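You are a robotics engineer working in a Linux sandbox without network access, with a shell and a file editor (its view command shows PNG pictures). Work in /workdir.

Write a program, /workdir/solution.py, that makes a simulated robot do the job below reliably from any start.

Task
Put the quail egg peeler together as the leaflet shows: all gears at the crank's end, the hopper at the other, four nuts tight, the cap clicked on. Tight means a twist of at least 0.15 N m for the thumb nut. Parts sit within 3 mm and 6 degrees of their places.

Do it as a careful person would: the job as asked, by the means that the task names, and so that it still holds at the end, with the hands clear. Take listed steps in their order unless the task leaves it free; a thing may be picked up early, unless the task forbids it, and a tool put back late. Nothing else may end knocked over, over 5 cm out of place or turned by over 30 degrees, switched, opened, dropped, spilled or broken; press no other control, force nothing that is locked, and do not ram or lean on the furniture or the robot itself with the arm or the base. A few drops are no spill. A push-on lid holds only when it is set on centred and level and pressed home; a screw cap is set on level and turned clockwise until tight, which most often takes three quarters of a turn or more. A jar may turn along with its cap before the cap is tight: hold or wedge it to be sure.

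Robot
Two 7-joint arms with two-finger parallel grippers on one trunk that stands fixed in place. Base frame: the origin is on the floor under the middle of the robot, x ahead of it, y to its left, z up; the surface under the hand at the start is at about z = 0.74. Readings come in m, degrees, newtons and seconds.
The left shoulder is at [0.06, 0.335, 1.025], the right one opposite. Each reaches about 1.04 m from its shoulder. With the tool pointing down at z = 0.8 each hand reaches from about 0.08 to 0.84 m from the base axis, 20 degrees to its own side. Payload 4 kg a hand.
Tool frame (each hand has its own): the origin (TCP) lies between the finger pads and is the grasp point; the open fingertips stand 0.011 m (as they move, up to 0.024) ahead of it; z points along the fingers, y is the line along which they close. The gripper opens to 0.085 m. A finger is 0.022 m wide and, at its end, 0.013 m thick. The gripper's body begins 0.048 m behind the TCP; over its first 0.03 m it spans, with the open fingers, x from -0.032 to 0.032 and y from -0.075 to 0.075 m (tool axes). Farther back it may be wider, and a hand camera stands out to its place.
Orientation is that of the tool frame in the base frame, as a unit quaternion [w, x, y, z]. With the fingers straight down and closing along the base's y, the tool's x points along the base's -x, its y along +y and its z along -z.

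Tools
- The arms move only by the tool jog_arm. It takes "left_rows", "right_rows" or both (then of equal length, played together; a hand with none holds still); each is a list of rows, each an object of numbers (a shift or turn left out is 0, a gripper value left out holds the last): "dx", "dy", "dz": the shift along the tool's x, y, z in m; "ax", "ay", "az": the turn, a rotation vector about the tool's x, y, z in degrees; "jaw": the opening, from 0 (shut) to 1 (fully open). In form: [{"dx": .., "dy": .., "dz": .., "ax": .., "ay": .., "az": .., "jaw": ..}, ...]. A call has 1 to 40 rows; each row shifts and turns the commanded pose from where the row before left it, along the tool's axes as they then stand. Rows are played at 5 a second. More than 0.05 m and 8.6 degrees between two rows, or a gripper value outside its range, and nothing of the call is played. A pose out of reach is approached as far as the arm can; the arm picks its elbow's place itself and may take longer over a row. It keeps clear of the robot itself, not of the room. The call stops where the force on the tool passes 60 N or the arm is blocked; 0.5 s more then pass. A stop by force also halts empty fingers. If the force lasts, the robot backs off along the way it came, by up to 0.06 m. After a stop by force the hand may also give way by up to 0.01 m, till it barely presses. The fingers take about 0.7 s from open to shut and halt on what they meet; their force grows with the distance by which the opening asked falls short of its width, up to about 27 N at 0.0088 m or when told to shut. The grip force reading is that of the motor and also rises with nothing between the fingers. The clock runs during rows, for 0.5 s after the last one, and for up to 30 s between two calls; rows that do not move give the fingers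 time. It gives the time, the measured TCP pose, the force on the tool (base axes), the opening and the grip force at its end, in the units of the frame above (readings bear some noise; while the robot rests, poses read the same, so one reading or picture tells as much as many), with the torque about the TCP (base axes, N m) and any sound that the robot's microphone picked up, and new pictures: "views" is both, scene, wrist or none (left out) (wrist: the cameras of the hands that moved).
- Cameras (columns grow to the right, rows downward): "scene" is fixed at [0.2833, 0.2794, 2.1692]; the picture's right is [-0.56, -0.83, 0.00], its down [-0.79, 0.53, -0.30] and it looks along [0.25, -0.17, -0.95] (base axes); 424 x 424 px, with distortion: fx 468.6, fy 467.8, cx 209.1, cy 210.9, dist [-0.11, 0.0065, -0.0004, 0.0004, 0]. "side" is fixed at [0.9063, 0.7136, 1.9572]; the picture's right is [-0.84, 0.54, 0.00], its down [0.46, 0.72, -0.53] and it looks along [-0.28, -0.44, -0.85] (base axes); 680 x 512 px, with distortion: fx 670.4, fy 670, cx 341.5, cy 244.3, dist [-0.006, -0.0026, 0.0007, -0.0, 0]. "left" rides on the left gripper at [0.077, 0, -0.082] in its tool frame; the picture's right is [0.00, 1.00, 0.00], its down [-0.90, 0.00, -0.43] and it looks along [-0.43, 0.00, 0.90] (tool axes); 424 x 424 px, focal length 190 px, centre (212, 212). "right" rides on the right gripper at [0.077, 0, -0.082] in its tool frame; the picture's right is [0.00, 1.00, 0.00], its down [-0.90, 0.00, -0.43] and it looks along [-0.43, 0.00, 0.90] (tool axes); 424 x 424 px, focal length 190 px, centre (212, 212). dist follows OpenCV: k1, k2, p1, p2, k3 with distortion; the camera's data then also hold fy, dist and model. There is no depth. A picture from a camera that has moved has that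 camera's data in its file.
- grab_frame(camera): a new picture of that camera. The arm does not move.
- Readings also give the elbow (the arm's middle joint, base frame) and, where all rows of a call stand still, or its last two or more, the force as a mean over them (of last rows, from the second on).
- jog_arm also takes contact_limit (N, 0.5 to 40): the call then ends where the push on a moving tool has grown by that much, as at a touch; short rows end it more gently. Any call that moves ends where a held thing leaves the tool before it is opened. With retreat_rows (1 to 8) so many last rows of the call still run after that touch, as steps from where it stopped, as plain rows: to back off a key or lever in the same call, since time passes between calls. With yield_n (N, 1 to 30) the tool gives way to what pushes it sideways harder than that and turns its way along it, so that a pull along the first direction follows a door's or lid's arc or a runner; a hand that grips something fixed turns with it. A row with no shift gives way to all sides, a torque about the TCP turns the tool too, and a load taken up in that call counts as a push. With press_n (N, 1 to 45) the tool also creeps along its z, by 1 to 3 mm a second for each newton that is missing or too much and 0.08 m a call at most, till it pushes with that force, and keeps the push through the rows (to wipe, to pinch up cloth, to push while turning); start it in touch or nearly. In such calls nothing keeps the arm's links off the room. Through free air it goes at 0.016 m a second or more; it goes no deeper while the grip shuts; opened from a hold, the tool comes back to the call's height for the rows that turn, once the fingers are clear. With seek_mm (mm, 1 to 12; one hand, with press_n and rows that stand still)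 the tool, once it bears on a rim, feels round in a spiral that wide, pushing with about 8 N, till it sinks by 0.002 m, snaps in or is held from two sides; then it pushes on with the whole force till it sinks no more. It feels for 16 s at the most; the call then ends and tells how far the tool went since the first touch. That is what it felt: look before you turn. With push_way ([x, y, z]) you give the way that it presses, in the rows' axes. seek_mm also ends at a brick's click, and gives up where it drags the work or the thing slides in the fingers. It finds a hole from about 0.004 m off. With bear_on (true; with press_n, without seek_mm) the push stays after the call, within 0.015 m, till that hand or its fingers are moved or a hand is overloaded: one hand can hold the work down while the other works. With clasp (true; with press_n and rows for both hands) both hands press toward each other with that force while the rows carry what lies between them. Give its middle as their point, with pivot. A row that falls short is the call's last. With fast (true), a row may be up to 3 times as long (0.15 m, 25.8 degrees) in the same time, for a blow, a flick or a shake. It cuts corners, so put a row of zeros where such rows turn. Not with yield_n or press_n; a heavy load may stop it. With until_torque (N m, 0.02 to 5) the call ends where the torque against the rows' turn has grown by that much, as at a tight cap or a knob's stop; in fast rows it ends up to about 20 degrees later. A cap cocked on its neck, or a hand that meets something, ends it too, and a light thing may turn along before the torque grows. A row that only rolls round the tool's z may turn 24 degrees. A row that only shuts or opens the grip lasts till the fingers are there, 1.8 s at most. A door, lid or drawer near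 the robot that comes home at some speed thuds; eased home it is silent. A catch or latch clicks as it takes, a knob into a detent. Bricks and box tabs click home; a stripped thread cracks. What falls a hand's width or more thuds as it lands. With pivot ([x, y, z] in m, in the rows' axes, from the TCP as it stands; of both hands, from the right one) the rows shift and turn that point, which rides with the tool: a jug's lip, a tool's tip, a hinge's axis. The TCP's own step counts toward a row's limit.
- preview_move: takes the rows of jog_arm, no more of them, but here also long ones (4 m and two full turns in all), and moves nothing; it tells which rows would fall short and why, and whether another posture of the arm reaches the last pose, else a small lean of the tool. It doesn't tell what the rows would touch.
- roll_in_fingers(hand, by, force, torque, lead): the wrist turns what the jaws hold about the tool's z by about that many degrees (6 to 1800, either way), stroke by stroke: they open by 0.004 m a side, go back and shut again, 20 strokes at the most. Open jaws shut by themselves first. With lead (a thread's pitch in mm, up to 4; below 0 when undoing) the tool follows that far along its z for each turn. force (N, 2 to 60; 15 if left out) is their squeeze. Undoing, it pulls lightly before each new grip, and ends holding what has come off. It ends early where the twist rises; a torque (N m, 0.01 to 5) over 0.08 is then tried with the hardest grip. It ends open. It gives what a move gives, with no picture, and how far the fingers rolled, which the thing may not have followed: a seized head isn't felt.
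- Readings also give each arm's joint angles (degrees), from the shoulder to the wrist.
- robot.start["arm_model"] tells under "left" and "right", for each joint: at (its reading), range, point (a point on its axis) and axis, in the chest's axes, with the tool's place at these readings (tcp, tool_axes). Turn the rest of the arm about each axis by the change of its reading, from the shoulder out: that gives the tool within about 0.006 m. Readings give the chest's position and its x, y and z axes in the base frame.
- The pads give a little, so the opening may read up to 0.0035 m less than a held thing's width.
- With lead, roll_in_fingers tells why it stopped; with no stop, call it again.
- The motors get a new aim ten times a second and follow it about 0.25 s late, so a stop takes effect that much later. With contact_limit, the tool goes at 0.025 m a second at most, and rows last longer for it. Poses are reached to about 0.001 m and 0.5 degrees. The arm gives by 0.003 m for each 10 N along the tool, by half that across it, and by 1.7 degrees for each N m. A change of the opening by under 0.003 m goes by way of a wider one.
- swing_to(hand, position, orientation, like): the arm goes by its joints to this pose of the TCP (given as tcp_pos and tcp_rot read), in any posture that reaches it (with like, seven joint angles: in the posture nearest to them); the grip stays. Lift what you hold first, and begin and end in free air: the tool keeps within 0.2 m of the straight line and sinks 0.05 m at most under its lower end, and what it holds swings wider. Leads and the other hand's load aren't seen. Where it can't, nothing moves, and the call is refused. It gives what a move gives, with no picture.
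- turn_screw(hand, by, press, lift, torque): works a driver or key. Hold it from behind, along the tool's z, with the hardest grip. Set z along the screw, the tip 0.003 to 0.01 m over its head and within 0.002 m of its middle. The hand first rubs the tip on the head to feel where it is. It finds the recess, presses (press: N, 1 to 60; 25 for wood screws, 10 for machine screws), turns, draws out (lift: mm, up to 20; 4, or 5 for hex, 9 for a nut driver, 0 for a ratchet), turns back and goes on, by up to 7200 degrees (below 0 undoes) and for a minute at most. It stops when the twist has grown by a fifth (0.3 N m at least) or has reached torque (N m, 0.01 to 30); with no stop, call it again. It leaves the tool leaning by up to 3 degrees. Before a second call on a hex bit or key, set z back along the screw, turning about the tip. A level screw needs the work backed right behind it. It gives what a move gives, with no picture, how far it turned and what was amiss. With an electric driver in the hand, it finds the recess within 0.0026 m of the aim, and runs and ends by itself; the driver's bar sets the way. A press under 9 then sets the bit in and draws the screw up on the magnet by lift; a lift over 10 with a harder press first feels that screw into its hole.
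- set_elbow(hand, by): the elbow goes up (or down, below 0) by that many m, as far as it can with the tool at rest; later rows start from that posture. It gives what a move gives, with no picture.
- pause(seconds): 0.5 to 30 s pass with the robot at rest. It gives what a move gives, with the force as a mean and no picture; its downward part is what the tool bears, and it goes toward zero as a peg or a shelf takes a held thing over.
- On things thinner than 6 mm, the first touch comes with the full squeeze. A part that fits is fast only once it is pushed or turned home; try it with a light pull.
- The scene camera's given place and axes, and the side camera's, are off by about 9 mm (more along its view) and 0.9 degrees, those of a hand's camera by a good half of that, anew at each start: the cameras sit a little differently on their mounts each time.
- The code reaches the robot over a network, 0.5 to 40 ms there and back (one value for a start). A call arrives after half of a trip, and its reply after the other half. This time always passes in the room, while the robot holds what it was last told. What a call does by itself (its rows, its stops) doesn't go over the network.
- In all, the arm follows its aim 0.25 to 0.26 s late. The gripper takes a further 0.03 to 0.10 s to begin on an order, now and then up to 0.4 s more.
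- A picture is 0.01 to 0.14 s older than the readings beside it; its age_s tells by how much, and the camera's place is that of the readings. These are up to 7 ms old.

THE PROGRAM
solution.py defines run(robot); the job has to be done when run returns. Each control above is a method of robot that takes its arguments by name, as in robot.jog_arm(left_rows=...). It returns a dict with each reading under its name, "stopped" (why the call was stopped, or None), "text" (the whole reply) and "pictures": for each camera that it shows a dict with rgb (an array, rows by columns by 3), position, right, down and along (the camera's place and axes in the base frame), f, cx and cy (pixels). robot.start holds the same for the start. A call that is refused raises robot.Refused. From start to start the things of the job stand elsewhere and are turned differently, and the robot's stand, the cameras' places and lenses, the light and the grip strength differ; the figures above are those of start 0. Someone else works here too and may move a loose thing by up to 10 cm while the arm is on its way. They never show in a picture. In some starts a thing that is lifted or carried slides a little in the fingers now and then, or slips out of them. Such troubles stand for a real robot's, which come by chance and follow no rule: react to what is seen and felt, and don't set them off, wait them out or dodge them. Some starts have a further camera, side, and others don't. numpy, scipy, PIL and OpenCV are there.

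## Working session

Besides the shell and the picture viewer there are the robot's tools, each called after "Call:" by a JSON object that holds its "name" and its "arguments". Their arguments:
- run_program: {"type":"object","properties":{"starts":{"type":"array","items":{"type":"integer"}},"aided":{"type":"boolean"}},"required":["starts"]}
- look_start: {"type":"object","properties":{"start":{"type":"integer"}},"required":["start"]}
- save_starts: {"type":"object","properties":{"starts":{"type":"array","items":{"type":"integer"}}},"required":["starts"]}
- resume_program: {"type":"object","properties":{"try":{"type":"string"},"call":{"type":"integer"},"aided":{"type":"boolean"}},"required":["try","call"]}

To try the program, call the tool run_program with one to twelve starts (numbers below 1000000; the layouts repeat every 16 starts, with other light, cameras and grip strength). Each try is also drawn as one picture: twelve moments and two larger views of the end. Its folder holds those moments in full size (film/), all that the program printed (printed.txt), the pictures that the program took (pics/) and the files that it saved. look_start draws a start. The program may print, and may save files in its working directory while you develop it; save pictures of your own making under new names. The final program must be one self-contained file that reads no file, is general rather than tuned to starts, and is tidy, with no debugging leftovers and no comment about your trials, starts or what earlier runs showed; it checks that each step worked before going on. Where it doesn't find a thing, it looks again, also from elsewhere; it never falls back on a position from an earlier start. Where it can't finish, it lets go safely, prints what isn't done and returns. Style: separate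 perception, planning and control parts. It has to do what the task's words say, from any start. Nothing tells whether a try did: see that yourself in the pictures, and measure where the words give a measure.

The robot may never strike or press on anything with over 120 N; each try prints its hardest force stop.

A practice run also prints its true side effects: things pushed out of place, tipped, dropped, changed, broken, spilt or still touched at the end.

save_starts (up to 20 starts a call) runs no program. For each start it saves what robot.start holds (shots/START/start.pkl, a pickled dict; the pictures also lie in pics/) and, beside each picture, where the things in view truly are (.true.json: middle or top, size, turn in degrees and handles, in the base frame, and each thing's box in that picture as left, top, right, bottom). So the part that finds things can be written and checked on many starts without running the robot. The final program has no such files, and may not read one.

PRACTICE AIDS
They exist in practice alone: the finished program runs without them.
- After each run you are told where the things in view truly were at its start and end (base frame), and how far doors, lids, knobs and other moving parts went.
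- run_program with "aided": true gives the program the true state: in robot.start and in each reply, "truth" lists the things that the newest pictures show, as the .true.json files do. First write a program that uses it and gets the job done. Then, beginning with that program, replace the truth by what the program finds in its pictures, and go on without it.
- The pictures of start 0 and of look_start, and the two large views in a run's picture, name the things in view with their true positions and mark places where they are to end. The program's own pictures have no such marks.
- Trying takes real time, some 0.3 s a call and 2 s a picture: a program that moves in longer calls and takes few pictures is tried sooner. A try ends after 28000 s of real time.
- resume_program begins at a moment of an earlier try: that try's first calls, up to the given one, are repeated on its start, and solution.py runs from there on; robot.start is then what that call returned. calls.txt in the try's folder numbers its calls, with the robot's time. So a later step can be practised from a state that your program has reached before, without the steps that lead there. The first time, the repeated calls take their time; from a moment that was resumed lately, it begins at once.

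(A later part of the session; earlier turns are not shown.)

```bash
cd /workdir; cat src/a_geometry.py src/b_shapes.py
```

```text
"""Puts the quail egg peeler together in the order of its leaflet.

The file has five parts: geometry (poses and the shapes of the parts),
perception (fitting those shapes to the hand cameras' pictures), planning
(grips, reach and free room), control (moving the arms) and the job itself.
Lengths are in metres and angles in degrees; only the shapes are drawn in mm.
"""
import functools
import itertools
import math
from collections import namedtuple

import cv2
import numpy as np
from scipy.spatial.transform import Rotation

# =============================================================================
# Geometry
# =============================================================================

MM = 0.001
X, Y, Z = np.eye(3)
DOWN = np.diag([-1.0, 1.0, -1.0])


def unit(v):
    v = np.asarray(v, float)
    return v / np.maximum(np.linalg.norm(v, axis=-1, keepdims=True), 1e-12)


def turn(axis, degrees):
    """The rotation matrix about an axis."""
    return cv2.Rodrigues(unit(axis) * math.radians(degrees))[0]


def rotvec(rot):
    """The rotation vector of a matrix, in degrees."""
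    return Rotation.from_matrix(rot).as_rotvec(degrees=True)


def angle(a, b):
    return math.degrees(math.acos(np.clip(unit(a) @ unit(b), -1, 1)))


def align(a, b):
    """The least rotation that takes the direction a to b."""
    axis = np.cross(a, b)
    if np.linalg.norm(axis) < 1e-9:
        axis = np.cross(a, X if abs(unit(a)[0]) < 0.9 else Y)
    return turn(axis, angle(a, b))


def heading(v):
    return math.degrees(math.atan2(v[1], v[0]))


def by_score(option):
    return option[0]


def wrap(degrees):
    return (degrees + 180) % 360 - 180


class Pose:
    """A rigid transform."""

    def __init__(self, pos=(0, 0, 0), rot=None):
        self.pos = np.array(pos, float)
        self.rot = np.eye(3) if rot is None else np.array(rot, float)

    def __matmul__(self, other):
        return Pose(self.pos + self.rot @ other.pos, self.rot @ other.rot)

    def __call__(self, points):
        return np.asarray(points) @ self.rot.T + self.pos

    def inv(self):
        return Pose(-self.rot.T @ self.pos, self.rot.T)

    def shifted(self, by):
        return Pose(self.pos + by, self.rot)

    def turned(self, rot, about=None):
        about = self.pos if about is None else about
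        return Pose(about + rot @ (self.pos - about), rot @ self.rot)

    def toward(self, other, share):
        step = cv2.Rodrigues(np.radians(rotvec(self.rot.T @ other.rot)) * share)[0]
        return Pose(self.pos + (other.pos - self.pos) * share, self.rot @ step)

    def gap(self, other):
        """Distance and angle to another pose."""
        return (float(np.linalg.norm(other.pos - self.pos)),
                float(np.linalg.norm(rotvec(self.rot.T @ other.rot))))


def at(x=0.0, y=0.0, z=0.0, yaw=0.0):
    """A level pose, given in mm."""
    return Pose(np.array([x, y, z]) * MM, turn(Z, yaw))


class Shape:
    """A union of convex solids, with sample points on its edges and its skin."""

    def __init__(self):
        self.hulls, self.corners, self.hull_colour = [], [], []
        self.edges, self.limbs, self.skin = [], [], []

    def _solid(self, normals, points, corners, colour):
        normals = unit(normals)
        self.hulls.append(np.c_[normals, -(normals * points).sum(1) * MM])
        self.corners.append(np.array(corners) * MM)
        self.hull_colour.append(colour)

    def _edge(self, point, tangent, n1, n2, bevel, colour):
        self.edges.append([*(point * MM), *tangent, *n1, *n2, bevel * MM, len(self.hulls) - 1, colour])

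    def _line(self, a, b, n1, n2, bevel, colour):
        length = np.linalg.norm(b - a)
        count = round(length / (4 if length < 60 else 6))
        for t in (np.arange(count) + 0.5) / max(count, 1):
            self._edge(a + (b - a) * t, (b - a) / length, n1, n2, bevel, colour)

    def _face(self, corners, normal, colour):
        a, u, v = corners[0], corners[1] - corners[0], corners[-1] - corners[0]
        sides = np.linalg.norm(u), np.linalg.norm(v)
        if min(sides) >= 5:
            nu, nv = (max(1, round(s / max(7, math.sqrt(sides[0] * sides[1]) / 7))) for s in sides)
            for i, j in itertools.product(range(nu), range(nv)):
                self.skin.append([*((a + u * (i + 0.5) / nu + v * (j + 0.5) / nv) * MM), *normal, colour])

    def prism(self, outline, low, high, colour, axes=(X, Y, Z), bevel=0.4):
        """A convex, anticlockwise outline in the first two axes, drawn out along the third."""
        u, v, w = axes
        ring = np.array([a * u + b * v for a, b in outline])
        after = np.roll(ring, -1, 0)
        sides = unit(np.cross(after - ring, np.cross(u, v)))
        self._solid(np.r_[sides, [w, -w]], np.r_[ring, [w * high, w * low]],
                    np.r_[ring + w * low, ring + w * high], colour)
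        for a, b, side, before in zip(ring, after, sides, np.roll(sides, 1, 0)):
            self._line(a + w * high, b + w * high, side, w, bevel, colour)
            self._line(a + w * low, b + w * low, side, -w, bevel, colour)
            self._line(a + w * low, a + w * high, side, before, bevel, colour)
            self._face([a + w * low, b + w * low, a + w * high], side, colour)
        inner = np.array([[f([p[k] for p in outline]) for k in (0, 1)] for f in (min, max)])
        (a0, b0), (a1, b1) = inner
        for level, normal in ((high, w), (low, -w)):
            self._face([a * u + b * v + w * level for a, b in ((a0, b0), (a1, b0), (a0, b1))], normal, colour)

    def box(self, xs, ys, zs, colour, **style):
        (x0, x1), (y0, y1) = sorted(xs), sorted(ys)
        self.prism([(x0, y0), (x1, y0), (x1, y1), (x0, y1)], min(zs), max(zs), colour, **style)

    def _circle(self, centre, axis, radius, n1, n2, bevel, colour):
        """A round edge; its two normals are given as (outward, along the axis)."""
        for out in self._spokes(axis, int(np.clip(radius * 2.4, 12, 40))):
            self._edge(centre + out * radius, np.cross(axis, out), out * n1[0] + axis * n1[1],
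                       out * n2[0] + axis * n2[1], bevel, colour)

    @staticmethod
    def _spokes(axis, count):
        u = unit(np.cross(axis, Y))
        t = np.arange(count)[:, None] * 2 * math.pi / count
        return np.cos(t) * u + np.sin(t) * np.cross(axis, u)

    def round(self, radii, span, colour, centre=(0, 0, 0), axis=Z, bore=0.0, rims=(True, True), bevel=0.4):
        """A cylinder or a cone, with one or two radii, over a span of its axis."""
        (r0, r1), (h0, h1), centre = np.broadcast_to(radii, 2), span, np.array(centre, float)
        slope = (r1 - r0) / (h1 - h0)
        side, spokes = unit([1, -slope]), self._spokes(axis, 12)
        low, high = centre + axis * h0, centre + axis * h1
        self._solid(np.r_[spokes * side[0] + axis * side[1], [axis, -axis]],
                    np.r_[low + spokes * r0 * 0.96, [high, low]],
                    np.r_[low + spokes * r0, high + spokes * r1], colour)
        for end, radius, way, shown in ((low, r0, -1, rims[0]), (high, r1, 1, rims[1])):
            if shown:
                self._circle(end, axis, radius, side, (0, way), bevel, colour)
                if bore:
                    self._circle(end, axis, bore, (0, way), (0, way), 0, colour)
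                if radius - bore > 3.5:
                    self.skin += [[*((end + s * (radius + bore) / 2) * MM), *(axis * way), colour] for s in spokes]
        count = max(2, round((h1 - h0) / 4))
        for k in range(count):
            t = (k + 0.5) / count
            mid, radius = low + (high - low) * t, r0 + (r1 - r0) * t
            self.limbs.append([*(mid * MM), *axis, radius * MM, slope, len(self.hulls) - 1, colour])
            if radius > 5 and k % 2 == count // 2 % 2:
                self.skin += [[*((mid + s * radius) * MM), *(s * side[0] + axis * side[1]), colour] for s in spokes]

    def hole(self, centre, axis, radius, colour):
        self._circle(np.array(centre, float), axis, radius, (0, 1), (0, 1), 0, colour)

    def finish(self):
        """Freezes the shape and drops the samples that lie where two solids join."""
        self.planes = np.concatenate(self.hulls).astype(np.float32)
        self.firsts = np.cumsum([0] + [len(h) for h in self.hulls[:-1]])
        self.points = np.concatenate(self.corners)
        self.low, self.high = self.points.min(0), self.points.max(0)
        self.middle = (self.low + self.high) / 2
        self.radius = float(np.linalg.norm(self.points - self.middle, axis=1).max())
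        edges, skin, self.limbs = np.array(self.edges), np.array(self.skin), np.array(self.limbs).reshape(-1, 10)
        p, n1, n2 = edges[:, :3], edges[:, 6:9], edges[:, 9:12]
        joined = np.zeros(len(p), bool)
        for probe in (n1 - n2, n2 - n1, n1 + n2):
            inside = self.depths(p + unit(probe) * 0.4 * MM) < 0
            inside[np.arange(len(p)), edges[:, 13].astype(int)] = False
            joined |= (inside & (np.array(self.hull_colour) == edges[:, 14:15])).any(1)
        self.edges = edges[~joined]
        self.skin = skin[self.depths(skin[:, :3] + skin[:, 3:6] * MM).min(1) > 0]
        self.colour = np.bincount(self.skin[self.skin[:, 6] != CLEAR, 6].astype(int)).argmax()
        self.cloud = np.r_[self.points, self.edges[:, :3], self.skin[:, :3]]
        return self

    def depths(self, points):
        """How far each point lies outside each solid (below 0: inside)."""
        heights = points.astype(np.float32) @ self.planes[:, :3].T + self.planes[:, 3]
        return np.maximum.reduceat(heights, self.firsts, axis=1)

    def distance(self, points, limit):
        """How near the nearest of some points comes to the shape, up to a limit."""
        points = points[((points > self.low - limit) & (points < self.high + limit)).all(1)]
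        return float(self.depths(points).min(initial=limit))

    def blocks(self, points, eye):
        """Which of the sight lines from the points to the eye pass through the shape."""
        rays = eye - points
        share = np.clip(((self.middle - points) * rays).sum(1) / (rays * rays).sum(1), 0, 1)
        near = np.linalg.norm(points + rays * share[:, None] - self.middle, axis=1) < self.radius
        hidden = np.zeros(len(points), bool)
        if near.any():
            height = points[near].astype(np.float32) @ self.planes[:, :3].T + self.planes[:, 3]
            rise = rays[near].astype(np.float32) @ self.planes[:, :3].T
            cross = -height / np.where(np.abs(rise) < 1e-9, 1e-9, rise)
            enter = np.maximum.reduceat(np.where(rise < -1e-9, cross, 0), self.firsts, axis=1)
            leave = np.minimum.reduceat(np.where(rise < -1e-9, 1, cross), self.firsts, axis=1)
            hidden[near] = (np.maximum(enter, 0) < np.minimum(leave, 1)).any(1)
        return hidden

    def outline(self, eye):
        """The edge samples that face an eye: points, tangents, outward ways, whether each is
        a silhouette, and the solids and colours they belong to."""
        e, m = self.edges, self.limbs
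        p, t, n1, n2 = e[:, :3], e[:, 3:6], e[:, 6:9], e[:, 9:12]
        sight = unit(eye - p)
        f1, f2 = (n1 * sight).sum(1), (n2 * sight).sum(1)
        rim = np.minimum(f1, f2) < 0.03
        mid, across = unit(n1 + n2), unit(np.cross(t, sight))
        out = np.where(rim[:, None], across * np.sign((across * mid).sum(1))[:, None], mid)
        p = p + (out - mid / (mid * n1).sum(1)[:, None]) * e[:, 12:13]
        keep = (np.maximum(f1, f2) > 0.03) & (np.abs((t * sight).sum(1)) < 0.97)
        found = [(p[keep], t[keep], out[keep], rim[keep], e[keep, 13:15])]
        centre, axis, radius, slope = m[:, :3], m[:, 3:6], m[:, 6:7], m[:, 7:8]
        along = ((eye - centre) * axis).sum(1, keepdims=True)
        flat = eye - centre - along * axis
        cos = (radius + slope * along) / np.maximum(np.linalg.norm(flat, axis=1, keepdims=True), 1e-9)
        keep = np.abs(cos[:, 0]) < 0.85
        for way in (-1, 1):
            out = unit(flat) * cos + np.cross(axis, unit(flat)) * way * np.sqrt(np.clip(1 - cos ** 2, 0, 1))
            found.append(((centre + out * radius)[keep], unit(axis + slope * out)[keep], out[keep],
                          np.ones(keep.sum(), bool), m[keep, 8:10]))
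        return [np.concatenate(column) for column in zip(*found)]


GREEN, YELLOW, WHITE, ORANGE, STEEL, BRASS, CLEAR, BLUE, BLACK, RED, WOOD = range(11)
SIGNS = (-1, 1)
STUD_X, STUD_Y, STUD_TOP = 85.0, 68.0, 98.0
POST_X, POST_TOP, POST_FOOT = 124.0, 132.0, 60.0
FLOOR, RIM, RING_X = 10.0, 48.0, -40.0
TABLE, BOARD = 0.74, 0.008
RACK = {'roller': 0.0038, 'worm': 0.0038, 'bar': 0.008}  # how high over its board the rack holds them


def housing_shape():
    s = Shape()
    s.box((-110, 110), (-56, 56), (7, FLOOR), GREEN)
    for sx in SIGNS:
        s.box((-110, 110), (52 * sx, 55.8 * sx), (FLOOR, RIM), GREEN)
        s.box((106 * sx, 110 * sx), (-52, 52), (FLOOR, RIM), GREEN)
        s.box((-70, 70), (57.3 * sx, 61 * sx), (40, 54.5), GREEN)
        for sy in SIGNS:
            for rib in (76.5, 93.5):
                s.box(((rib - 2) * sx, (rib + 2) * sx), (46.2 * sy, 52 * sy), (FLOOR, RIM), GREEN)
            s.box((74 * sx, 96 * sx), (56 * sy, 78 * sy), (3.6, RIM), GREEN, bevel=3)
            s.round(12.9, (0, 3.6), BLACK, (STUD_X * sx, STUD_Y * sy, 0), rims=(True, False))
            s.round(2.85, (RIM, STUD_TOP), STEEL, (STUD_X * sx, STUD_Y * sy, 0), rims=(False, True), bevel=1.8)
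    s.box((110, 140), (-18, 18), (4, POST_FOOT), GREEN, bevel=3.5)
    s.round(3.9, (POST_FOOT, POST_TOP), STEEL, (POST_X, 0, 0), rims=(False, True), bevel=2.2)
    return s.finish()


def basket_shape():
    s = Shape()
    s.box((-73, 73), (-50.5, 50.5), (0, 3), YELLOW)
    for way in SIGNS:
        s.box((-73, 73), (47.7 * way, 50.5 * way), (3, 22), YELLOW)
        s.box((70.2 * way, 73 * way), (-47.7, 47.7), (3, 22), YELLOW)
    s.box((-25, 25), (-4.6, 4.6), (3, 34), YELLOW, bevel=1)
    return s.finish()


def plate_shape():
    s = Shape()
    s.box((-51.5, 51.5), (-6, 6), (0, 45.5), WHITE)
    s.box((-23.6, 23.6), (-6, 6), (45.5, 53.5), WHITE)
    for a, b, foot in ((-51.5, -30.4, 45.5), (-23.6, -3.4, 53.5), (3.4, 23.6, 53.5), (30.4, 51.5, 45.5)):
        left, right = (2 if abs(end) > 50 else 3 for end in (a, b))
        s.prism([(a, foot), (b, foot), (b, 66 - right), (b - right, 66), (a + left, 66), (a, 66 - left)],
                -6, 6, WHITE, axes=(X, Z, Y))
    return s.finish()


def shaft_shape(colour, radius):
    s = Shape()
    s.round(radius, (-76, 76), colour, axis=X, bevel=1)
    s.round(3, (-96, -76), STEEL, axis=X, rims=(True, False))
    s.round(3, (76, 94), STEEL, axis=X, rims=(False, False))
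    s.round(14.2, (94, 102), BLACK, axis=X)
    return s.finish()


def bar_shape():
    s = Shape()
    s.prism([(-74, -9), (74, -9), (78, -5), (78, 5), (74, 9), (-74, 9), (-78, 5), (-78, -5)], 0, 8, STEEL)
    for way in SIGNS:
        s.hole((STUD_Y * way, 0, 8), Z, 3.7, STEEL)
        s.hole((STUD_Y * way, 0, 0), -Z, 3.7, STEEL)
    return s.finish()


def nut_shape():
    s = Shape()
    s.round(6, (0, 4), BRASS, rims=(True, False))
    s.round(11.6, (4, 14), BRASS, bore=3.7)
    return s.finish()


def hood_shape():
    s = Shape()
    s.box((-73.5, 73.5), (-56, 56), (49.2, 52.2), CLEAR)
    for way in SIGNS:
        s.box((-73.5, 73.5), (52.7 * way, 56 * way), (0, 49.2), CLEAR)
    s.round(23, (52.2, 68), WHITE, (RING_X, 0, 0), bore=18.1)
    return s.finish()


def hopper_shape():
    s = Shape()
    s.round(17.1, (0, 15.5), BLUE, rims=(True, False))
    s.round((22, 29), (15.5, 36), BLUE, rims=(True, False))
    s.round(29, (36, 46.8), BLUE, bore=26, rims=(False, True))
    return s.finish()


def gear_shape():
    s = Shape()
    s.round(9.7, (0, 22), BLACK, bore=4.6, rims=(True, False))
    s.round(25.8, (22, 27), BLACK)
    s.round(9.8, (27, 48), BLACK, bore=4.6, rims=(False, True))
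    return s.finish()


def crank_shape():
    s = Shape()
    s.round(10.8, (0, 14), RED, bore=4.4)
    s.box((8, 60), (-6.7, 6.7), (0, 6), RED)
    s.round(8.8, (6, 35.5), RED, (52, 0, 0), rims=(False, True))
    s.round((8.8, 5), (35.5, 38), RED, (52, 0, 0), rims=(False, False))
    return s.finish()


def cap_shape():
    s = Shape()
    s.round(9, (0, 14.2), WHITE)
    s.hole((0, 0, 0), -Z, 4.4, WHITE)
    s.round((9, 5.1), (14.2, 17.2), WHITE, rims=(False, True))
    return s.finish()


def board_shape():
    s = Shape()
    s.box((-164, 164), (-124, 124), (0, BOARD / MM), WOOD)
    return s.finish()


CAMERA = Pose((0.077, 0, -0.082), turn(Y, -25.5) @ turn(Z, 90))


def finger_tip(width):
    """How far the fingertips stand ahead of the TCP at an opening."""
    return math.sqrt(0.0575 ** 2 - (width / 2 - 0.0057) ** 2) - 0.033


@functools.lru_cache(maxsize=None)
def gripper_shape(opening, margin=0, camera=False):
    """The gripper in its tool frame at an opening in mm, grown by a margin in mm."""
    s, half, tip, m = Shape(), opening / 2, finger_tip(opening * MM) / MM, margin

    def link(a, b, radius, reach):
        ring = [(np.array(end) + (radius + m) * np.array([math.cos(t), math.sin(t)]))
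                for end in (a, b) for t in np.arange(8) * math.pi / 4]
        s.prism(cv2.convexHull(np.float32(ring))[:, 0].astype(float), -reach - m, reach + m, BLACK, axes=(Y, Z, X))

    for way in SIGNS:
        s.box((-11 - m, 11 + m), (half * way, (half + 7 + m) * way), (tip - 38, tip + m), BLACK)
        s.box((-8 - m, 8 + m), (half * way, (half + 13 + m) * way), (tip - 45, tip - 1 + m), BLACK)
        inner, outer = ((half + 7.5) * way, tip - 44.5), ((half + 25.5) * way, tip - 51)
        link(inner, outer, 6.5, 13.5)
        link(inner, (13.2 * way, -77.5), 6, 19.5)
        link(outer, ((55 + half / 6) * way, -63.5 - half * 0.56), 6.5, 13.5)
    s.box((-32 - m, 32 + m), (-42 - m, 42 + m), (-140, -63 + m), BLACK)
    if camera:
        s.box((32, 100), (-45, 45), (-135, -65), BLACK)
        s.box((-48, 48), (-48, 48), (-300, -140), BLACK)
    return s.finish()


SHAPES = {'housing': housing_shape(), 'basket': basket_shape(), 'plate': plate_shape(),
          'roller': shaft_shape(ORANGE, 10), 'worm': shaft_shape(WHITE, 10.5), 'bar': bar_shape(),
          'nut': nut_shape(), 'hood': hood_shape(), 'hopper': hopper_shape(), 'gear': gear_shape(),
          'crank': crank_shape(), 'cap': cap_shape(), 'board': board_shape()}

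# The axis about which a round part may be turned freely, and the parts that look the same half turned.
ROUND = {'roller': X, 'worm': X, 'nut': Z, 'hopper': Z, 'gear': Z, 'cap': Z}
TWO_WAY = ('basket', 'plate', 'bar', 'board')
# The parts that topple, with their own directions that may then point down; each is a step from those before it.
RESTS = {kind: [turn(Y, -tilt) @ -Z for tilt in tilts] for kind, tilts in (
    ('nut', (0, 90, 36.5, 180)), ('cap', (0, 90, 141.5, 180)), ('hopper', (0, 72.3, 180)), ('gear', (0, 54.7)))}
RESTS.update(crank=[-Z, Y, -Y], plate=[-Z, X, Y])
```

```bash
cd /workdir; cat src/e_reach.py src/f_planner.py
```

```text
# =============================================================================
# Planning
# =============================================================================

class Reach:
    """What one arm can do, judged for a posture with its elbow up."""

    LONGEST, MOST_BEND, LEAST_BEND, MOST_ROLL, MOST_ACROSS = 0.731, 112.0, 15.0, 163.0, 62.0

    def __init__(self, model, chest):
        points = chest(np.array(model['point']))
        self.shoulder = points[1]
        self.upper, self.fore = (np.linalg.norm(points[b] - points[a]) for a, b in ((1, 3), (3, 5)))
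        self.hand = np.linalg.norm(chest(np.array(model['tcp'])) - points[5])

    def _wrist(self, pos, way):
        """The arm's stretch, the wrist's bend and the axis of that bend, for tool places and ways."""
        span = pos - way * self.hand - self.shoulder
        stretch = np.linalg.norm(span, axis=-1)
        line = unit(span)
        cos = np.clip((stretch ** 2 + self.fore ** 2 - self.upper ** 2) / (2 * stretch * self.fore), -1, 1)[..., None]
        forearm = line * cos - unit(Z - line * line[..., 2:]) * np.sqrt(1 - cos ** 2)
        bend = np.degrees(np.arccos(np.clip((forearm * way).sum(-1), -1, 1)))
        return stretch, bend, unit(np.cross(forearm, way))

    def posture(self, pos, rot):
        """Stretch, bend and the roll of the last joint, which grows as the tool turns about its z."""
        stretch, bend, axis = self._wrist(pos, rot[..., 2])
        return stretch, bend, np.degrees(np.arctan2(-(axis * rot[..., 0]).sum(-1), -(axis * rot[..., 1]).sum(-1)))

    def pose(self, pos, way, roll):
        way = unit(way)
        across = turn(way, roll) @ -self._wrist(pos, way)[2]
        return Pose(pos, np.c_[np.cross(across, way), across, way])

    def strain(self, pos, rot):
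        """A cost that rises toward the arm's limits, and is endless beyond them."""
        stretch, bend, roll = self.posture(pos, rot)
        cost = (np.maximum(stretch - 0.68, 0) / 0.025) ** 2 + (np.maximum(np.abs(roll) - 125, 0) / 20) ** 2
        cost += (np.maximum(bend - 100, 0) / 8) ** 2 + (np.maximum(35 - bend, 0) / 10) ** 2
        span = pos - rot[..., 2] * self.hand - self.shoulder
        across = np.degrees(np.arctan2(-span[..., 1] * np.sign(self.shoulder[1]), span[..., 0]))
        cost += (np.maximum(across - 48, 0) / 5) ** 2  # the trunk is in the way of an arm that reaches far across it
        able = (across < self.MOST_ACROSS) & (stretch < self.LONGEST) & (bend < self.MOST_BEND) & (bend > self.LEAST_BEND)
        return np.where(able & (np.abs(roll) < self.MOST_ROLL) & (stretch > 0.29), cost, np.inf)

    def leaned(self, pose, about=None, longest=0.722):
        """The pose, leaned about a point by as little as brings it within reach."""
        about = pose.pos if about is None else about
        for _ in range(90):
            stretch, bend, _ = self._wrist(pose.pos, pose.rot[:, 2])
            if stretch < longest and bend < self.MOST_BEND:
                break
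            pose = pose.turned(turn(np.cross(pose.rot[:, 2], about - self.shoulder), 0.5), about)
        return pose

    def sweep(self, start, roll, goal):
        """Poses along a straight way on which the last joint goes from its roll to the goal's."""
        first, last = (float(self.posture(p.pos, p.rot)[2]) for p in (start, goal))
        first = roll + wrap(first - roll)
        count = math.ceil(max(start.gap(goal)[0] / 0.044, abs(last - first) / 7.5, start.gap(goal)[1] / 7.5, 1))
        return [self.leaned(self.pose(start.pos + (goal.pos - start.pos) * t,
                                      start.rot[:, 2] * (1 - t) + goal.rot[:, 2] * t, first + (last - first) * t))
                for t in np.arange(1, count) / count] + [goal]


# approach and held are the tool's poses in the part's frame before and after the fingers shut.
Grip = namedtuple('Grip', 'approach held width cost')
Plan = namedtuple('Plan', 'cost hand grip goal')


class Step(namedtuple('Step', 'kind seat entry')):
    """A part's place in the housing, and how far above it the part may first meet something."""

    @property
    def hover(self):
        return self.entry + 0.01


TILTS, ALL_ROUND = (0, -10, 10, -20, 20, -32, 32), range(0, 360, 15)
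GRIP_PLAY, RELEASE_PLAY = 0.014, 0.008
CEILING = TABLE + 0.16  # above every part, loose or fitted
NUT_START, NUT_SEAT, NUT_GRIP, NUT_LEAD = 90.0, 84.0, 27.0, 1.0
STUDS = [(STUD_X * sx, STUD_Y * sy) for sx in (1, -1) for sy in (1, -1)]

# The shafts go a little toward the post, so that their gears clear the bar.
STEPS = ([Step('basket', at(0, 0, FLOOR), 0.038)]
         + [Step('plate', at(STUD_X * way, 0, FLOOR, 90), 0.038) for way in (1, -1)]
         + [Step('roller', at(1.3, 27 * way, 58), 0.02) for way in (1, -1)]
         + [Step('worm', at(1.3, 0, 66), 0.018)]
         + [Step('bar', at(STUD_X * way, 0, 76, 90), 0.022) for way in (1, -1)]
         + [Step('nut', at(x, y, NUT_START), 0.008) for x, y in STUDS]
         + [Step('hood', at(0, 0, RIM), 0.036), Step('hopper', at(RING_X, 0, 100.5), 0.016),
            Step('gear', at(POST_X, 0, POST_FOOT), 0.072), Step('crank', at(POST_X, 0, 108), 0.024),
            Step('cap', at(POST_X, 0, 122), 0.011)])


def grips_at(point, width, depth, closings=(0, 180), cost=0.0, tilts=TILTS, skews=(0,)):
    """Grips from above on a point of a part, with the fingertips depth below it; all in mm.
    They may tilt about the line along which they close, or be skewed across it."""
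    point, grips = np.array(point) * MM, []
    for closing, tilt, skew in itertools.product(closings, tilts, skews):
        rot = turn(Z, closing) @ DOWN @ turn(Y, tilt)
        ahead = (depth - 11 * abs(rot[2, 0])) / -rot[2, 2] * MM
        held = Pose(point + rot[:, 2] * (ahead - finger_tip(width * MM)), rot)
        grips.append(Grip(held.turned(turn(rot[:, 0], skew), point), held, width * MM,
                          cost + (tilt / 15) ** 2 + (skew / 3) ** 2))
    return grips


GRIPS = {
    'housing': [g for x in (-50, -25, 0, 25, 50) for way in SIGNS for g in grips_at((x, 56.5 * way, 42), 9, 14)]
    + [g for y in (-25, 0, 25) for g in grips_at((-108, y, 40), 4, 14, (90, 270), 1)],
    'basket': grips_at((0, 0, 22), 10, 14),
    'plate': [g for x in (0, -27, 27) for g in grips_at((x, 0, 53), 12, 10.5, cost=abs(x) / 7,
                                                         skews=(0, -3, 3, -6, 6, -9, 9, -12, 12))],
    'roller': grips_at((4, 0, 0), 20, 7.5),
    'worm': grips_at((4, 0, 0), 21.5, 5, tilts=(0, -10, 10)),
    'bar': [g for x in (-28, 28, -38, 38) for depth, cost in ((5, 0), (2.5, 6))
            for g in grips_at((x, 0, 4), 18, depth, cost=cost + abs(x) / 20, tilts=TILTS[:5])],
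    'nut': grips_at((0, 0, 9), 23.2, 6, ALL_ROUND) + grips_at((0, 0, 11), 23.2, 4.5, ALL_ROUND, 2, TILTS[:5])
    + grips_at((0, 0, 12), 23.2, 2.5, ALL_ROUND, 5, TILTS[:1]),
    'hood': [g for c in ALL_ROUND for g in grips_at((RING_X, 0, 62), 46, 7.5, (c,), 3 * (turn(Z, c)[0, 0]) ** 2)],
    'hopper': grips_at((0, 0, 41.5), 58, 8, ALL_ROUND),
    'gear': grips_at((0, 0, 41), 20, 10, ALL_ROUND),
    'crank': [g for c in (0, -20, 20) for g in grips_at((0, 0, 9), 21.3, 6, (c, c + 180), abs(c) / 15)]
    + grips_at((0, 0, 12), 21.3, 2.3, ALL_ROUND, 8, TILTS[:3]) + grips_at((52, 0, 26), 17.6, 12, ALL_ROUND, 4),
    'cap': grips_at((0, 0, 9), 18, 6, ALL_ROUND) + grips_at((0, 0, 12), 18, 2.5, ALL_ROUND, 5, TILTS[:1]),
}


def grips_round(point, closing, width, depths=(1, 3.5, 6)):
    """Grips from all sides that close along one line through a point, with the fingertips some depths past it."""
    grips, start = [], unit(np.cross(closing, X + Y + Z))
    for way, pitch, depth, aside in itertools.product(SIGNS, range(0, 360, 8), depths, (0, -4, 4)):
        along = turn(closing, pitch) @ start
        rot = np.c_[np.cross(closing * way, along), closing * way, along]
        held = Pose(np.array(point) * MM, rot) @ at(x=aside, z=depth - finger_tip(width * MM) / MM)
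        grips.append(Grip(held, held, width * MM, max(depths) - depth + abs(aside) / 4))
    return grips


# The grips by which a toppled part is turned about the line along which they close.
RIGHTING_GRIPS = {
    'nut': grips_round((0, 0, 9), Y, 23.2), 'cap': grips_round((0, 0, 8), Y, 18),
    'hopper': grips_round((0, 0, 41.5), Y, 58) + grips_round((0, 0, 7), Y, 34.2),
    'gear': grips_round((0, 0, 40), Y, 20), 'crank': grips_round((52, 0, 26), X, 17.6),
    'plate': grips_round((0, 0, 33), Z, 66, (-2, 1)) + [g for way in SIGNS for g in grips_round((30 * way, 0, 40), Y, 12, (10,))],
}


def variants(kind, pose):
    """The poses that are the same to a part as a given one."""
    yaws = ALL_ROUND if ROUND.get(kind) is Z else (0, 180) if kind in TWO_WAY else (0,)
    return [pose @ at(yaw=yaw) for yaw in yaws]


def clearance(shape, pose, bodies, limit=0.012):
    """The narrowest gap between a shape and some bodies, up to a limit."""
    gap = limit
    for body in bodies:
        other, there = body.shape, body.place().inv() @ pose
        if np.linalg.norm(there(shape.middle) - other.middle) < shape.radius + other.radius + limit:
            gap = min(gap, other.distance(there(shape.cloud), limit), shape.distance(there.inv()(other.cloud), limit))
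    return gap


def lowest(shape, pose):
    return pose(shape.points)[:, 2].min()


def crowding(width, tool, bodies):
    """A cost for how near the gripper comes to the table and to some bodies."""
    shape = gripper_shape(round(width / MM), camera=True)
    gap = min(clearance(shape, tool, bodies, 0.005), lowest(shape, tool) - TABLE) / MM
    return ((5 - gap) / 2.5) ** 2 if gap > 0.7 else math.inf


class Planner:
    """Chooses hands, grips, ways and spots."""

    def __init__(self, scene, reach):
        self.scene, self.reach = scene, reach
        self.failed = []  # the hands and tool poses of grips that have come to nothing

    def _strain(self, hand, pos, rot, hover):
        """The cost of tool poses that are come to from a height above them."""
        strain, camera = self.reach[hand].strain, pos + rot @ CAMERA.pos
        behind = np.maximum(camera[..., 0] - self.scene.bench[:, 0].max(), 0)
        return ((strain(pos, rot) + strain(pos + Z * hover, rot)) / 2 + (1 + rot[..., 2, 2]) * 12
                + (behind / 0.015) ** 2)

    def _around(self, part):
        """What the fingers must clear at a goal. At the worm's they come to rest on the rollers."""
        rollers = self.scene.fitted('roller') if part.kind == 'worm' else []
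        return self.scene.standing(part, *rollers)

    def transfer(self, part, goals, hover, tools, hands, grips=None):
        """The best hand and grip to take a part to one of some goals, or None.
        hands gives a cost for each hand that may be used."""
        grips, place = grips or GRIPS[part.kind], part.place()
        (pick_pos, pick_rot), (held_pos, held_rot) = (
            (np.array([p.pos for p in poses]), np.array([p.rot for p in poses]))
            for poses in ([place @ g.approach for g in grips], [g.held for g in grips]))
        costs = []
        for hand, extra in hands.items():
            first = extra + np.array([g.cost for g in grips]) + self._strain(hand, pick_pos, pick_rot, 0.008)
            for tool in (tool for other, tool in self.failed if other == hand):
                same = (pick_rot * tool.rot).sum((1, 2)) > 2.9
                first += (np.linalg.norm(pick_pos - tool.pos, axis=1) < 0.02) * (1 + 3 * same)
            rolls_there = self.reach[hand].posture(pick_pos, pick_rot)[2]
            first += np.abs(rolls_there - self.reach[hand].posture(tools[hand].pos, tools[hand].rot)[2]) / 100
            for goal in goals:
                pos, rot = goal(held_pos), goal.rot @ held_rot
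                costs.append(first + self._strain(hand, pos, rot, hover)
                             + np.abs(self.reach[hand].posture(pos, rot)[2] - rolls_there) / 200)
        costs = np.reshape(costs, (len(hands), len(goals), len(grips)))
        at_pick = functools.lru_cache(None)(
            lambda k: crowding(grips[k].width + GRIP_PLAY, place @ grips[k].approach, self.scene.standing()))
        best, budget = Plan(math.inf, None, None, None), 200
        for h, j, k in zip(*np.unravel_index(np.argsort(costs, axis=None), costs.shape)):
            if costs[h, j, k] >= best.cost or (budget <= 0 and best.hand):
                break
            cost = costs[h, j, k] + at_pick(k)
            if cost < best.cost:
                budget -= 1
                cost += crowding(grips[k].width + RELEASE_PLAY, goals[j] @ grips[k].held, self._around(part))
                if cost < best.cost:
                    best = Plan(cost, list(hands)[h], grips[k], goals[j])
        return best if best.hand else None

    def delivery(self, part, width, goals, hover, tool):
        """The best of some goals for a part as it lies in the hand, or None."""
        hand, best = part.parent, (math.inf, None)
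        posture = self.reach[hand].posture
        for goal in goals:
            there = goal @ part.pose.inv()
            cost = self._strain(hand, there.pos, there.rot, hover)
            cost += abs(posture(there.pos, there.rot)[2] - posture(tool.pos, tool.rot)[2]) / 60
            if cost < best[0]:
                cost += crowding(width + RELEASE_PLAY, there, self._around(part))
                best = min(best, (cost, goal), key=by_score)
        return best[1]

    def assignment(self, kind, goal_sets, hover, tools, hands):
        """The part and the plan for the first of some places, such that the others can be served too."""
        parts = self.scene.loose(kind)
        plans = [[self.transfer(part, goals, hover, tools, hands) for part in parts] for goals in goal_sets[:len(parts)]]
        order = min(itertools.permutations(range(len(parts)), len(plans)), key=lambda order: sum(
            plans[k][j].cost if plans[k][j] else 100 if k else 1000 for k, j in enumerate(order)))
        return parts[order[0]], plans[0][order[0]]

    def driver(self, point, hands):
        """The hand that can best point down at a place."""
        def cost(hand):
            tool = self.reach[hand].leaned(self.reach[hand].pose(point, -Z, 0), longest=0.728)
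            return hands[hand] + float(self._strain(hand, tool.pos, tool.rot, 0)) + 3 * angle(tool.rot[:, 2], -Z)

        return min(hands, key=cost)

    def viewpoint(self, hand, target, distance, roll, pitch=0):
        """A tool pose, clear of everything, that shows a target in the free part of the picture."""
        reach = self.reach[hand]
        pose = reach.pose(target + Z * 0.2, -Z, roll) @ Pose(rot=turn(Y, -pitch))
        for _ in range(6):
            ray = pose.rot @ CAMERA.rot @ unit([0, -0.3, 1])
            pose = Pose(target - ray * distance - pose.rot @ CAMERA.pos, pose.rot)
            pose = reach.leaned(pose.shifted(Z * max(CEILING - lowest(gripper_shape(85, camera=True), pose), 0)))
        return pose

    def route(self, hand, start, roll, goal, width, load=None):
        """A way to a goal, in three legs: up, across at a safe height, and down."""
        reach, bodies = self.reach[hand], self.scene.standing()
        shapes = [(gripper_shape(round(width / MM), camera=True), Pose())] + ([(load.shape, load.pose)] if load else [])
        floor = CEILING - 0.005 if np.linalg.norm((goal.pos - start.pos)[:2]) > 0.05 else TABLE + 0.02
        for height in np.arange(0.8, 1.1, 0.012):
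            first, last = (reach.leaned(p.shifted(Z * (height - p.pos[2]))) if p.pos[2] < height else p
                           for p in (start, goal))
            across = reach.sweep(first, roll, last)
            checks = [a.toward(b, share) for a, b in zip([first] + across, across) for share in (0, 0.5)] + [last]
            if (all(lowest(s, p @ offset) > floor for p in checks for s, offset in shapes)
                    and all(clearance(s, p @ offset, bodies) >= 0.012 for p in checks for s, offset in shapes)):
                break
        return [first] * (first is not start), across, [goal] * (last is not goal)

    def spots(self, part, near, down=-Z):
        """For each free and level place, those near a point first, the poses in which a part can be put down there."""
        scene, shape, rest = self.scene, part.shape, resting(part.kind, down, TABLE)
        rest = rest.shifted(-rest(shape.middle) * [1, 1, 0])
        others = [b for b in scene.standing(part) if b.kind != 'board']
        outlines = [(b, outline_of((b.shape, b.pose))) for b in scene.boards]

        def placed(pose):
            points = pose(shape.cloud)
            gaps = [(b, beyond(outline, points)) for b, outline in outlines]
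            on_board = any(b is not scene.rack and gap.max() < -0.008 for b, gap in gaps)
            if beyond(scene.bench, points).max() < -0.008 and (on_board or all(gap.min() > 0.022 for _, gap in gaps)):
                pose = pose.shifted(Z * BOARD * on_board)
                if clearance(shape, pose, others, 0.035) >= 0.035:
                    return pose
            return None

        grid = np.mgrid[0.3:0.8:0.03, -0.45:0.55:0.03].reshape(2, -1).T
        for spot in grid[np.argsort(np.linalg.norm(grid - near[:2], axis=1))]:
            if any(placed(Pose((*spot, 0), turn(Z, yaw)) @ rest) for yaw in (0, 90)):
                yield list(filter(None, (placed(Pose((*spot, 0), turn(Z, yaw)) @ rest) for yaw in ALL_ROUND)))

    def relay(self, part, goals, hover, tools, hands):
        """A plan to put a part down where it can then be taken to one of some goals, or None."""
        for stops in itertools.islice(self.spots(part, (part.pose.pos + goals[0].pos) / 2), 0, 40, 2):
            plan = self.transfer(part, stops, 0.02, tools, hands)
            if plan and self.transfer(Body(part.kind, plan.goal), goals, hover, tools, dict.fromkeys(self.reach, 0)):
                return plan
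        return None

    def righting(self, part, tools, hands):
        """A plan to bring a toppled part to a rest that is nearer to upright, or None."""
        rank, down = nearest_rest(part)
        if ROUND.get(part.kind) is Z:
            part.pose = part.pose @ at(yaw=heading(down))
        elif part.kind in TWO_WAY and down.sum() < 0:
            part.pose = part.pose @ at(yaw=180)

        def clear(grip, pose):
            tool, ground = pose @ grip.held, lowest(part.shape, pose)
            return tool.rot[2, 2] < -0.4 and lowest(gripper_shape(round(grip.width / MM), camera=True), tool) > ground + 0.0012

        for rest in RESTS[part.kind][:max(rank, 1)]:
            grips = [g for g in RIGHTING_GRIPS[part.kind] if clear(g, part.pose) and clear(g, resting(part.kind, rest, 0))]
            spots = itertools.islice(self.spots(part, part.pose.pos, rest), 0, 60 * bool(grips), 5)
            plans = list(filter(None, (self.transfer(part, stops, 0.02, tools, hands, grips) for stops in spots)))
            if plans:
                return min(plans, key=by_score)
        return None

    def burden(self, shifts):
        """How hard the rest of the job is to reach with the housing slid by each of some shifts."""
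        def excess(points, easy, scale):
            return np.array([(np.maximum(r.posture(points, DOWN)[0] - easy, 0) / scale) ** 2 for r in self.reach.values()])

        housing = self.scene.housing.pose
        cost = sum(excess(housing(at(x, y, NUT_START + NUT_GRIP).pos) + shifts, 0.675, 0.015).min(0) for x, y in STUDS)
        for step in STEPS:
            grip = GRIPS[step.kind][0].held.pos
            picks = sum(excess(b.pose([grip]), 0.69, 0.03) for b in self.scene.loose(step.kind)[:1])
            cost += (excess(housing(step.seat(grip) + Z * step.hover) + shifts, 0.69, 0.03) + picks).min(0)
        return cost

    def housing_spot(self):
        """Where to slide the housing to bring its places within reach, or None if it may stay."""
        housing, scene = self.scene.housing, self.scene
        shifts = np.mgrid[-0.2:0.06:0.008, -0.12:0.121:0.008, :1].reshape(3, -1).T
        costs = self.burden(shifts) + np.linalg.norm(shifts, axis=1) / 0.06 + 3
        bench, best = scene.bench, (self.burden(np.zeros((1, 3)))[0], None)
        feet = np.array([at(x, y).pos for x, y in STUDS])
        limits = [(b, min(0.012, clearance(housing.shape, housing.pose, [b]) - 0.001)) for b in scene.bodies(housing)]
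        for k in np.argsort(costs):
            goal = housing.pose.shifted(shifts[k])
            if costs[k] >= best[0]:
                break
            if beyond(bench, goal(feet)).max() > -0.004:
                continue
            way = [housing.pose.toward(goal, t) for t in np.linspace(1, 0, 10)[:-1]]
            if all(clearance(housing.shape, p, [b]) >= limit for p in way for b, limit in limits):
                cost = costs[k] + ((0.04 - clearance(housing.shape, goal, scene.loose(), 0.04)) / 0.012) ** 2
                best = min(best, (cost, goal), key=by_score)
        return best[1]

    def pull(self, goal, tools, hands):
        """A plan to slide the housing, held near the line along which its middle goes."""
        housing = self.scene.housing
        way = unit(housing.pose.rot.T @ (goal.pos - housing.pose.pos))
        grips = [g._replace(cost=g.cost + (np.cross(g.held.pos - X * 0.008, way)[2] / 0.015) ** 2)
                 for g in GRIPS['housing']]
        return self.transfer(housing, [goal], 0, tools, hands, grips)
```

```bash
cd /workdir; cat src/g_control.py
```

```text
# =============================================================================
# Control
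# =============================================================================

HANDS = ('left', 'right')
OPEN = 0.085
STILL = {'dx': 0.0}
MIRROR = {'left': np.ones(7), 'right': np.array([-1, 1, -1, 1, -1, 1, -1])}
STROKE, NUT_OPEN, NUT_PINCH, NUT_TORQUE = 280, 0.033, 0.019, 0.25


def steps(start, poses, length=0.048, degrees=8.4):
    """The rows that lead through some poses."""
    rows = []
    for goal in poses:
        distance, turned = start.gap(goal)
        count, before = max(1, math.ceil(distance / length), math.ceil(turned / degrees)), start
        for k in range(1, count + 1):
            pose = start.toward(goal, k / count)
            change = before.inv() @ pose
            rows.append(dict(zip(('dx', 'dy', 'dz', 'ax', 'ay', 'az'), map(float, [*change.pos, *rotvec(change.rot)]))))
            before = pose
        start = goal
    return rows


def jaw(width):
    return {'jaw': float(np.clip(width / OPEN, 0, 1))}


def rolls(degrees, step=24.0):
    count = max(1, math.ceil(abs(degrees) / step))
    return [{'az': float(degrees) / count}] * count


class Setback(Exception):
    """A step has gone wrong, and may be tried again."""


class Rig:
    """The robot with its latest readings."""

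    def __init__(self, robot):
        self.robot, self.state, self.heard = robot, robot.start, ''
        chest = Pose(self.state['chest position'], np.transpose(self.state['chest axes']))
        self.reach = {hand: Reach(self.state['arm_model'][hand], chest) for hand in HANDS}
        self.mounts = {hand: Pose() for hand in HANDS}

    @property
    def clicked(self):
        return 'snap' in self.heard or 'click' in self.heard

    def tool(self, hand):
        return Pose(self.state[hand + '_tcp_pos'],
                    Rotation.from_quat(np.roll(self.state[hand + '_tcp_rot'], -1)).as_matrix())

    def tools(self):
        return {hand: self.tool(hand) for hand in HANDS}

    def width(self, hand):
        return max(self.state[hand + '_width'], 0.0)

    def joints(self, hand):
        """The joint angles, mirrored for the right arm where its joints turn the other way."""
        return np.array(self.state[hand + '_joint angles']) * MIRROR[hand]

    def look(self, hand):
        picture = self.robot.grab_frame(camera=hand)['pictures'][hand]
        return View(picture, hand, self.tools(), {h: self.width(h) for h in HANDS}, self.mounts)

    def order(self, control, **arguments):
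        """Calls one of the robot's controls. Returns why it stopped, if it did."""
        try:
            self.state = getattr(self.robot, control)(**arguments)
        except self.robot.Refused as refusal:
            raise Setback(f'{control} was refused: {refusal}') from refusal
        self.heard += str(self.state.get('heard', ''))
        return self.state['stopped']


class Mover:
    """Moves one hand at a time while the other one is parked."""

    def __init__(self, rig, planner):
        self.rig, self.planner, self.hand = rig, planner, HANDS[0]
        self.load, self.load_width, self.hold = None, 0.0, None

    @property
    def tool(self):
        return self.rig.tool(self.hand)

    @property
    def reach(self):
        return self.rig.reach[self.hand]

    @property
    def width(self):
        return self.rig.width(self.hand)

    def costs(self):
        """What it costs to use each hand next."""
        return {hand: 0.0 if hand == self.hand else 2.0 for hand in HANDS}

    def play(self, rows, **options):
        """Plays rows and makes sure that the load is still held. Returns why they stopped, if they did."""
        stop = None
        for first in range(0, len(rows), 40):
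            stop = self.rig.order('jog_arm', **{self.hand + '_rows': rows[first:first + 40]}, **options)
            if self.load and 'left the tool' in (stop or ''):
                self.rig.order('jog_arm', **{self.hand + '_rows': [jaw(0)]})
            if self.load and self.width < self.load_width - 0.006:
                raise Setback(f'the {self.load.kind} has left the fingers')
            if stop:
                break
        return stop

    def move(self, *poses, length=0.048, **options):
        return self.play(steps(self.tool, poses, length) + [STILL], **options)

    def grip(self, width):
        self.play([jaw(width)])

    def settle(self, goal, distance):
        """Trims the hand's pose. Tells whether it is at the goal."""
        for _ in range(2):
            off, turned = self.tool.gap(goal)
            if (off < distance and turned < 1) or off > 0.02 or turned > 10:
                break
            self.move(goal)
        off, turned = self.tool.gap(goal)
        return off < distance + 0.003 and turned < 2

    def unwind(self, goal):
        """Swings the arm by its joints into its usual posture, well above the table."""
        self.move(self.reach.leaned(self.tool.shifted(Z * max(CEILING + 0.13 - self.tool.pos[2], 0))))
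        goal = self.reach.leaned(goal.shifted(Z * max(CEILING + 0.13 - goal.pos[2], 0)))
        like = np.array([0, 30, 0, 85, 0, 75, self.reach.posture(goal.pos, goal.rot)[2]]) * MIRROR[self.hand]
        like[0] = heading(goal.pos - self.reach.shoulder)
        self.rig.order('swing_to', hand=self.hand, position=goal.pos.tolist(), like=like.tolist(),
                       orientation=np.roll(Rotation.from_matrix(goal.rot).as_quat(), 1).tolist())

    def travel(self, goal, width=None):
        """Goes to a pose by a free way, and sets the fingers' opening on the way."""
        for attempt in range(3):
            if attempt == 2 or self.rig.joints(self.hand)[1] < 0:
                self.unwind(goal)
            up, across, down = self.planner.route(self.hand, self.tool, self.rig.joints(self.hand)[6], goal,
                                                  max(self.width, width or 0), self.load)
            middle = steps(up[-1] if up else self.tool, across)
            middle[0].update(jaw(width) if width else {})
            legs = [steps(self.tool, up, 0.035), middle, steps(across[-1], down, 0.025)]
            stop = self.play([row for leg in legs if leg for row in leg + [STILL]] + [STILL])
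            if stop:
                raise Setback(f'the arm was stopped on its way ({stop})')
            if self.settle(goal, 0.006):
                return
        raise Setback('the arm does not reach its goal')

    def park(self):
        side = 1 if self.hand == 'left' else -1
        roll = math.copysign(60, self.rig.joints(self.hand)[6])
        self.travel(self.reach.pose(np.array([0.34, 0.53 * side, CEILING + 0.13]), -Z, roll))

    def use(self, hand):
        if hand != self.hand:
            self.park()
            self.hand = hand

    def feel(self, goal, force, length=0.004):
        """Goes gently toward a pose. Tells whether something was felt on the way."""
        return bool(self.move(goal, length=length, contact_limit=force))

    def seek(self):
        """Presses the load down and feels round for the opening on whose rim it stands."""
        self.play([STILL] * 2, press_n=8, seek_mm=3, push_way=(-self.tool.rot[2]).tolist())

    def click(self):
        """Presses the load down, harder and harder. Tells whether it was heard to take."""
        depth = 0.0
        while depth < 0.011 and not self.rig.clicked:
            self.move(self.tool.shifted(-Z * 0.003), length=0.001)
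            depth += 0.003
        self.move(self.tool.shifted(Z * (depth - 0.002)), length=0.002)
        return self.rig.clicked

    def release(self, play=RELEASE_PLAY):
        """Lets go, and backs off to where the camera sees what was held."""
        width, self.load = self.width + play, None
        self.grip(width)
        self.back_off()

    def back_off(self):
        clear = self.tool.shifted(Z * 0.03)
        back = self.reach.leaned(clear @ at(z=-40))
        self.play(steps(self.tool, [clear], 0.015) + steps(clear, [back], 0.025) + [STILL] * 2)

    def over(self, nut):
        """The pose, as upright as the arm's reach allows, from which the fingers turn a nut at a place."""
        upright = Pose(nut + Z * NUT_GRIP * MM, align(self.tool.rot[:, 2], -Z) @ self.tool.rot)
        return self.reach.leaned(upright, nut + Z * 0.009, longest=0.729)

    def stroke(self, nut, degrees):
        """Takes a nut from above, so lightly that the fingers slip when it bears, and turns it."""
        back = -math.copysign(STROKE / 2 + 10, degrees) - self.rig.joints(self.hand)[6]
        rows = steps(self.tool, [self.over(nut)]) + rolls(back) + [STILL, jaw(NUT_PINCH)]
        self.play(rows + rolls(degrees) + [STILL, jaw(NUT_OPEN)])

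    def tighten(self, nut):
        """Rolls a nut in the fingers. Tells whether the twist has risen to the torque asked for."""
        back = -60 - self.rig.joints(self.hand)[6]
        self.play(steps(self.tool, [self.over(nut)]) + rolls(back) + [STILL])
        stop = self.rig.order('roll_in_fingers', hand=self.hand, by=360, force=30, torque=NUT_TORQUE, lead=NUT_LEAD)
        return 'torque asked' in (stop or '')
```

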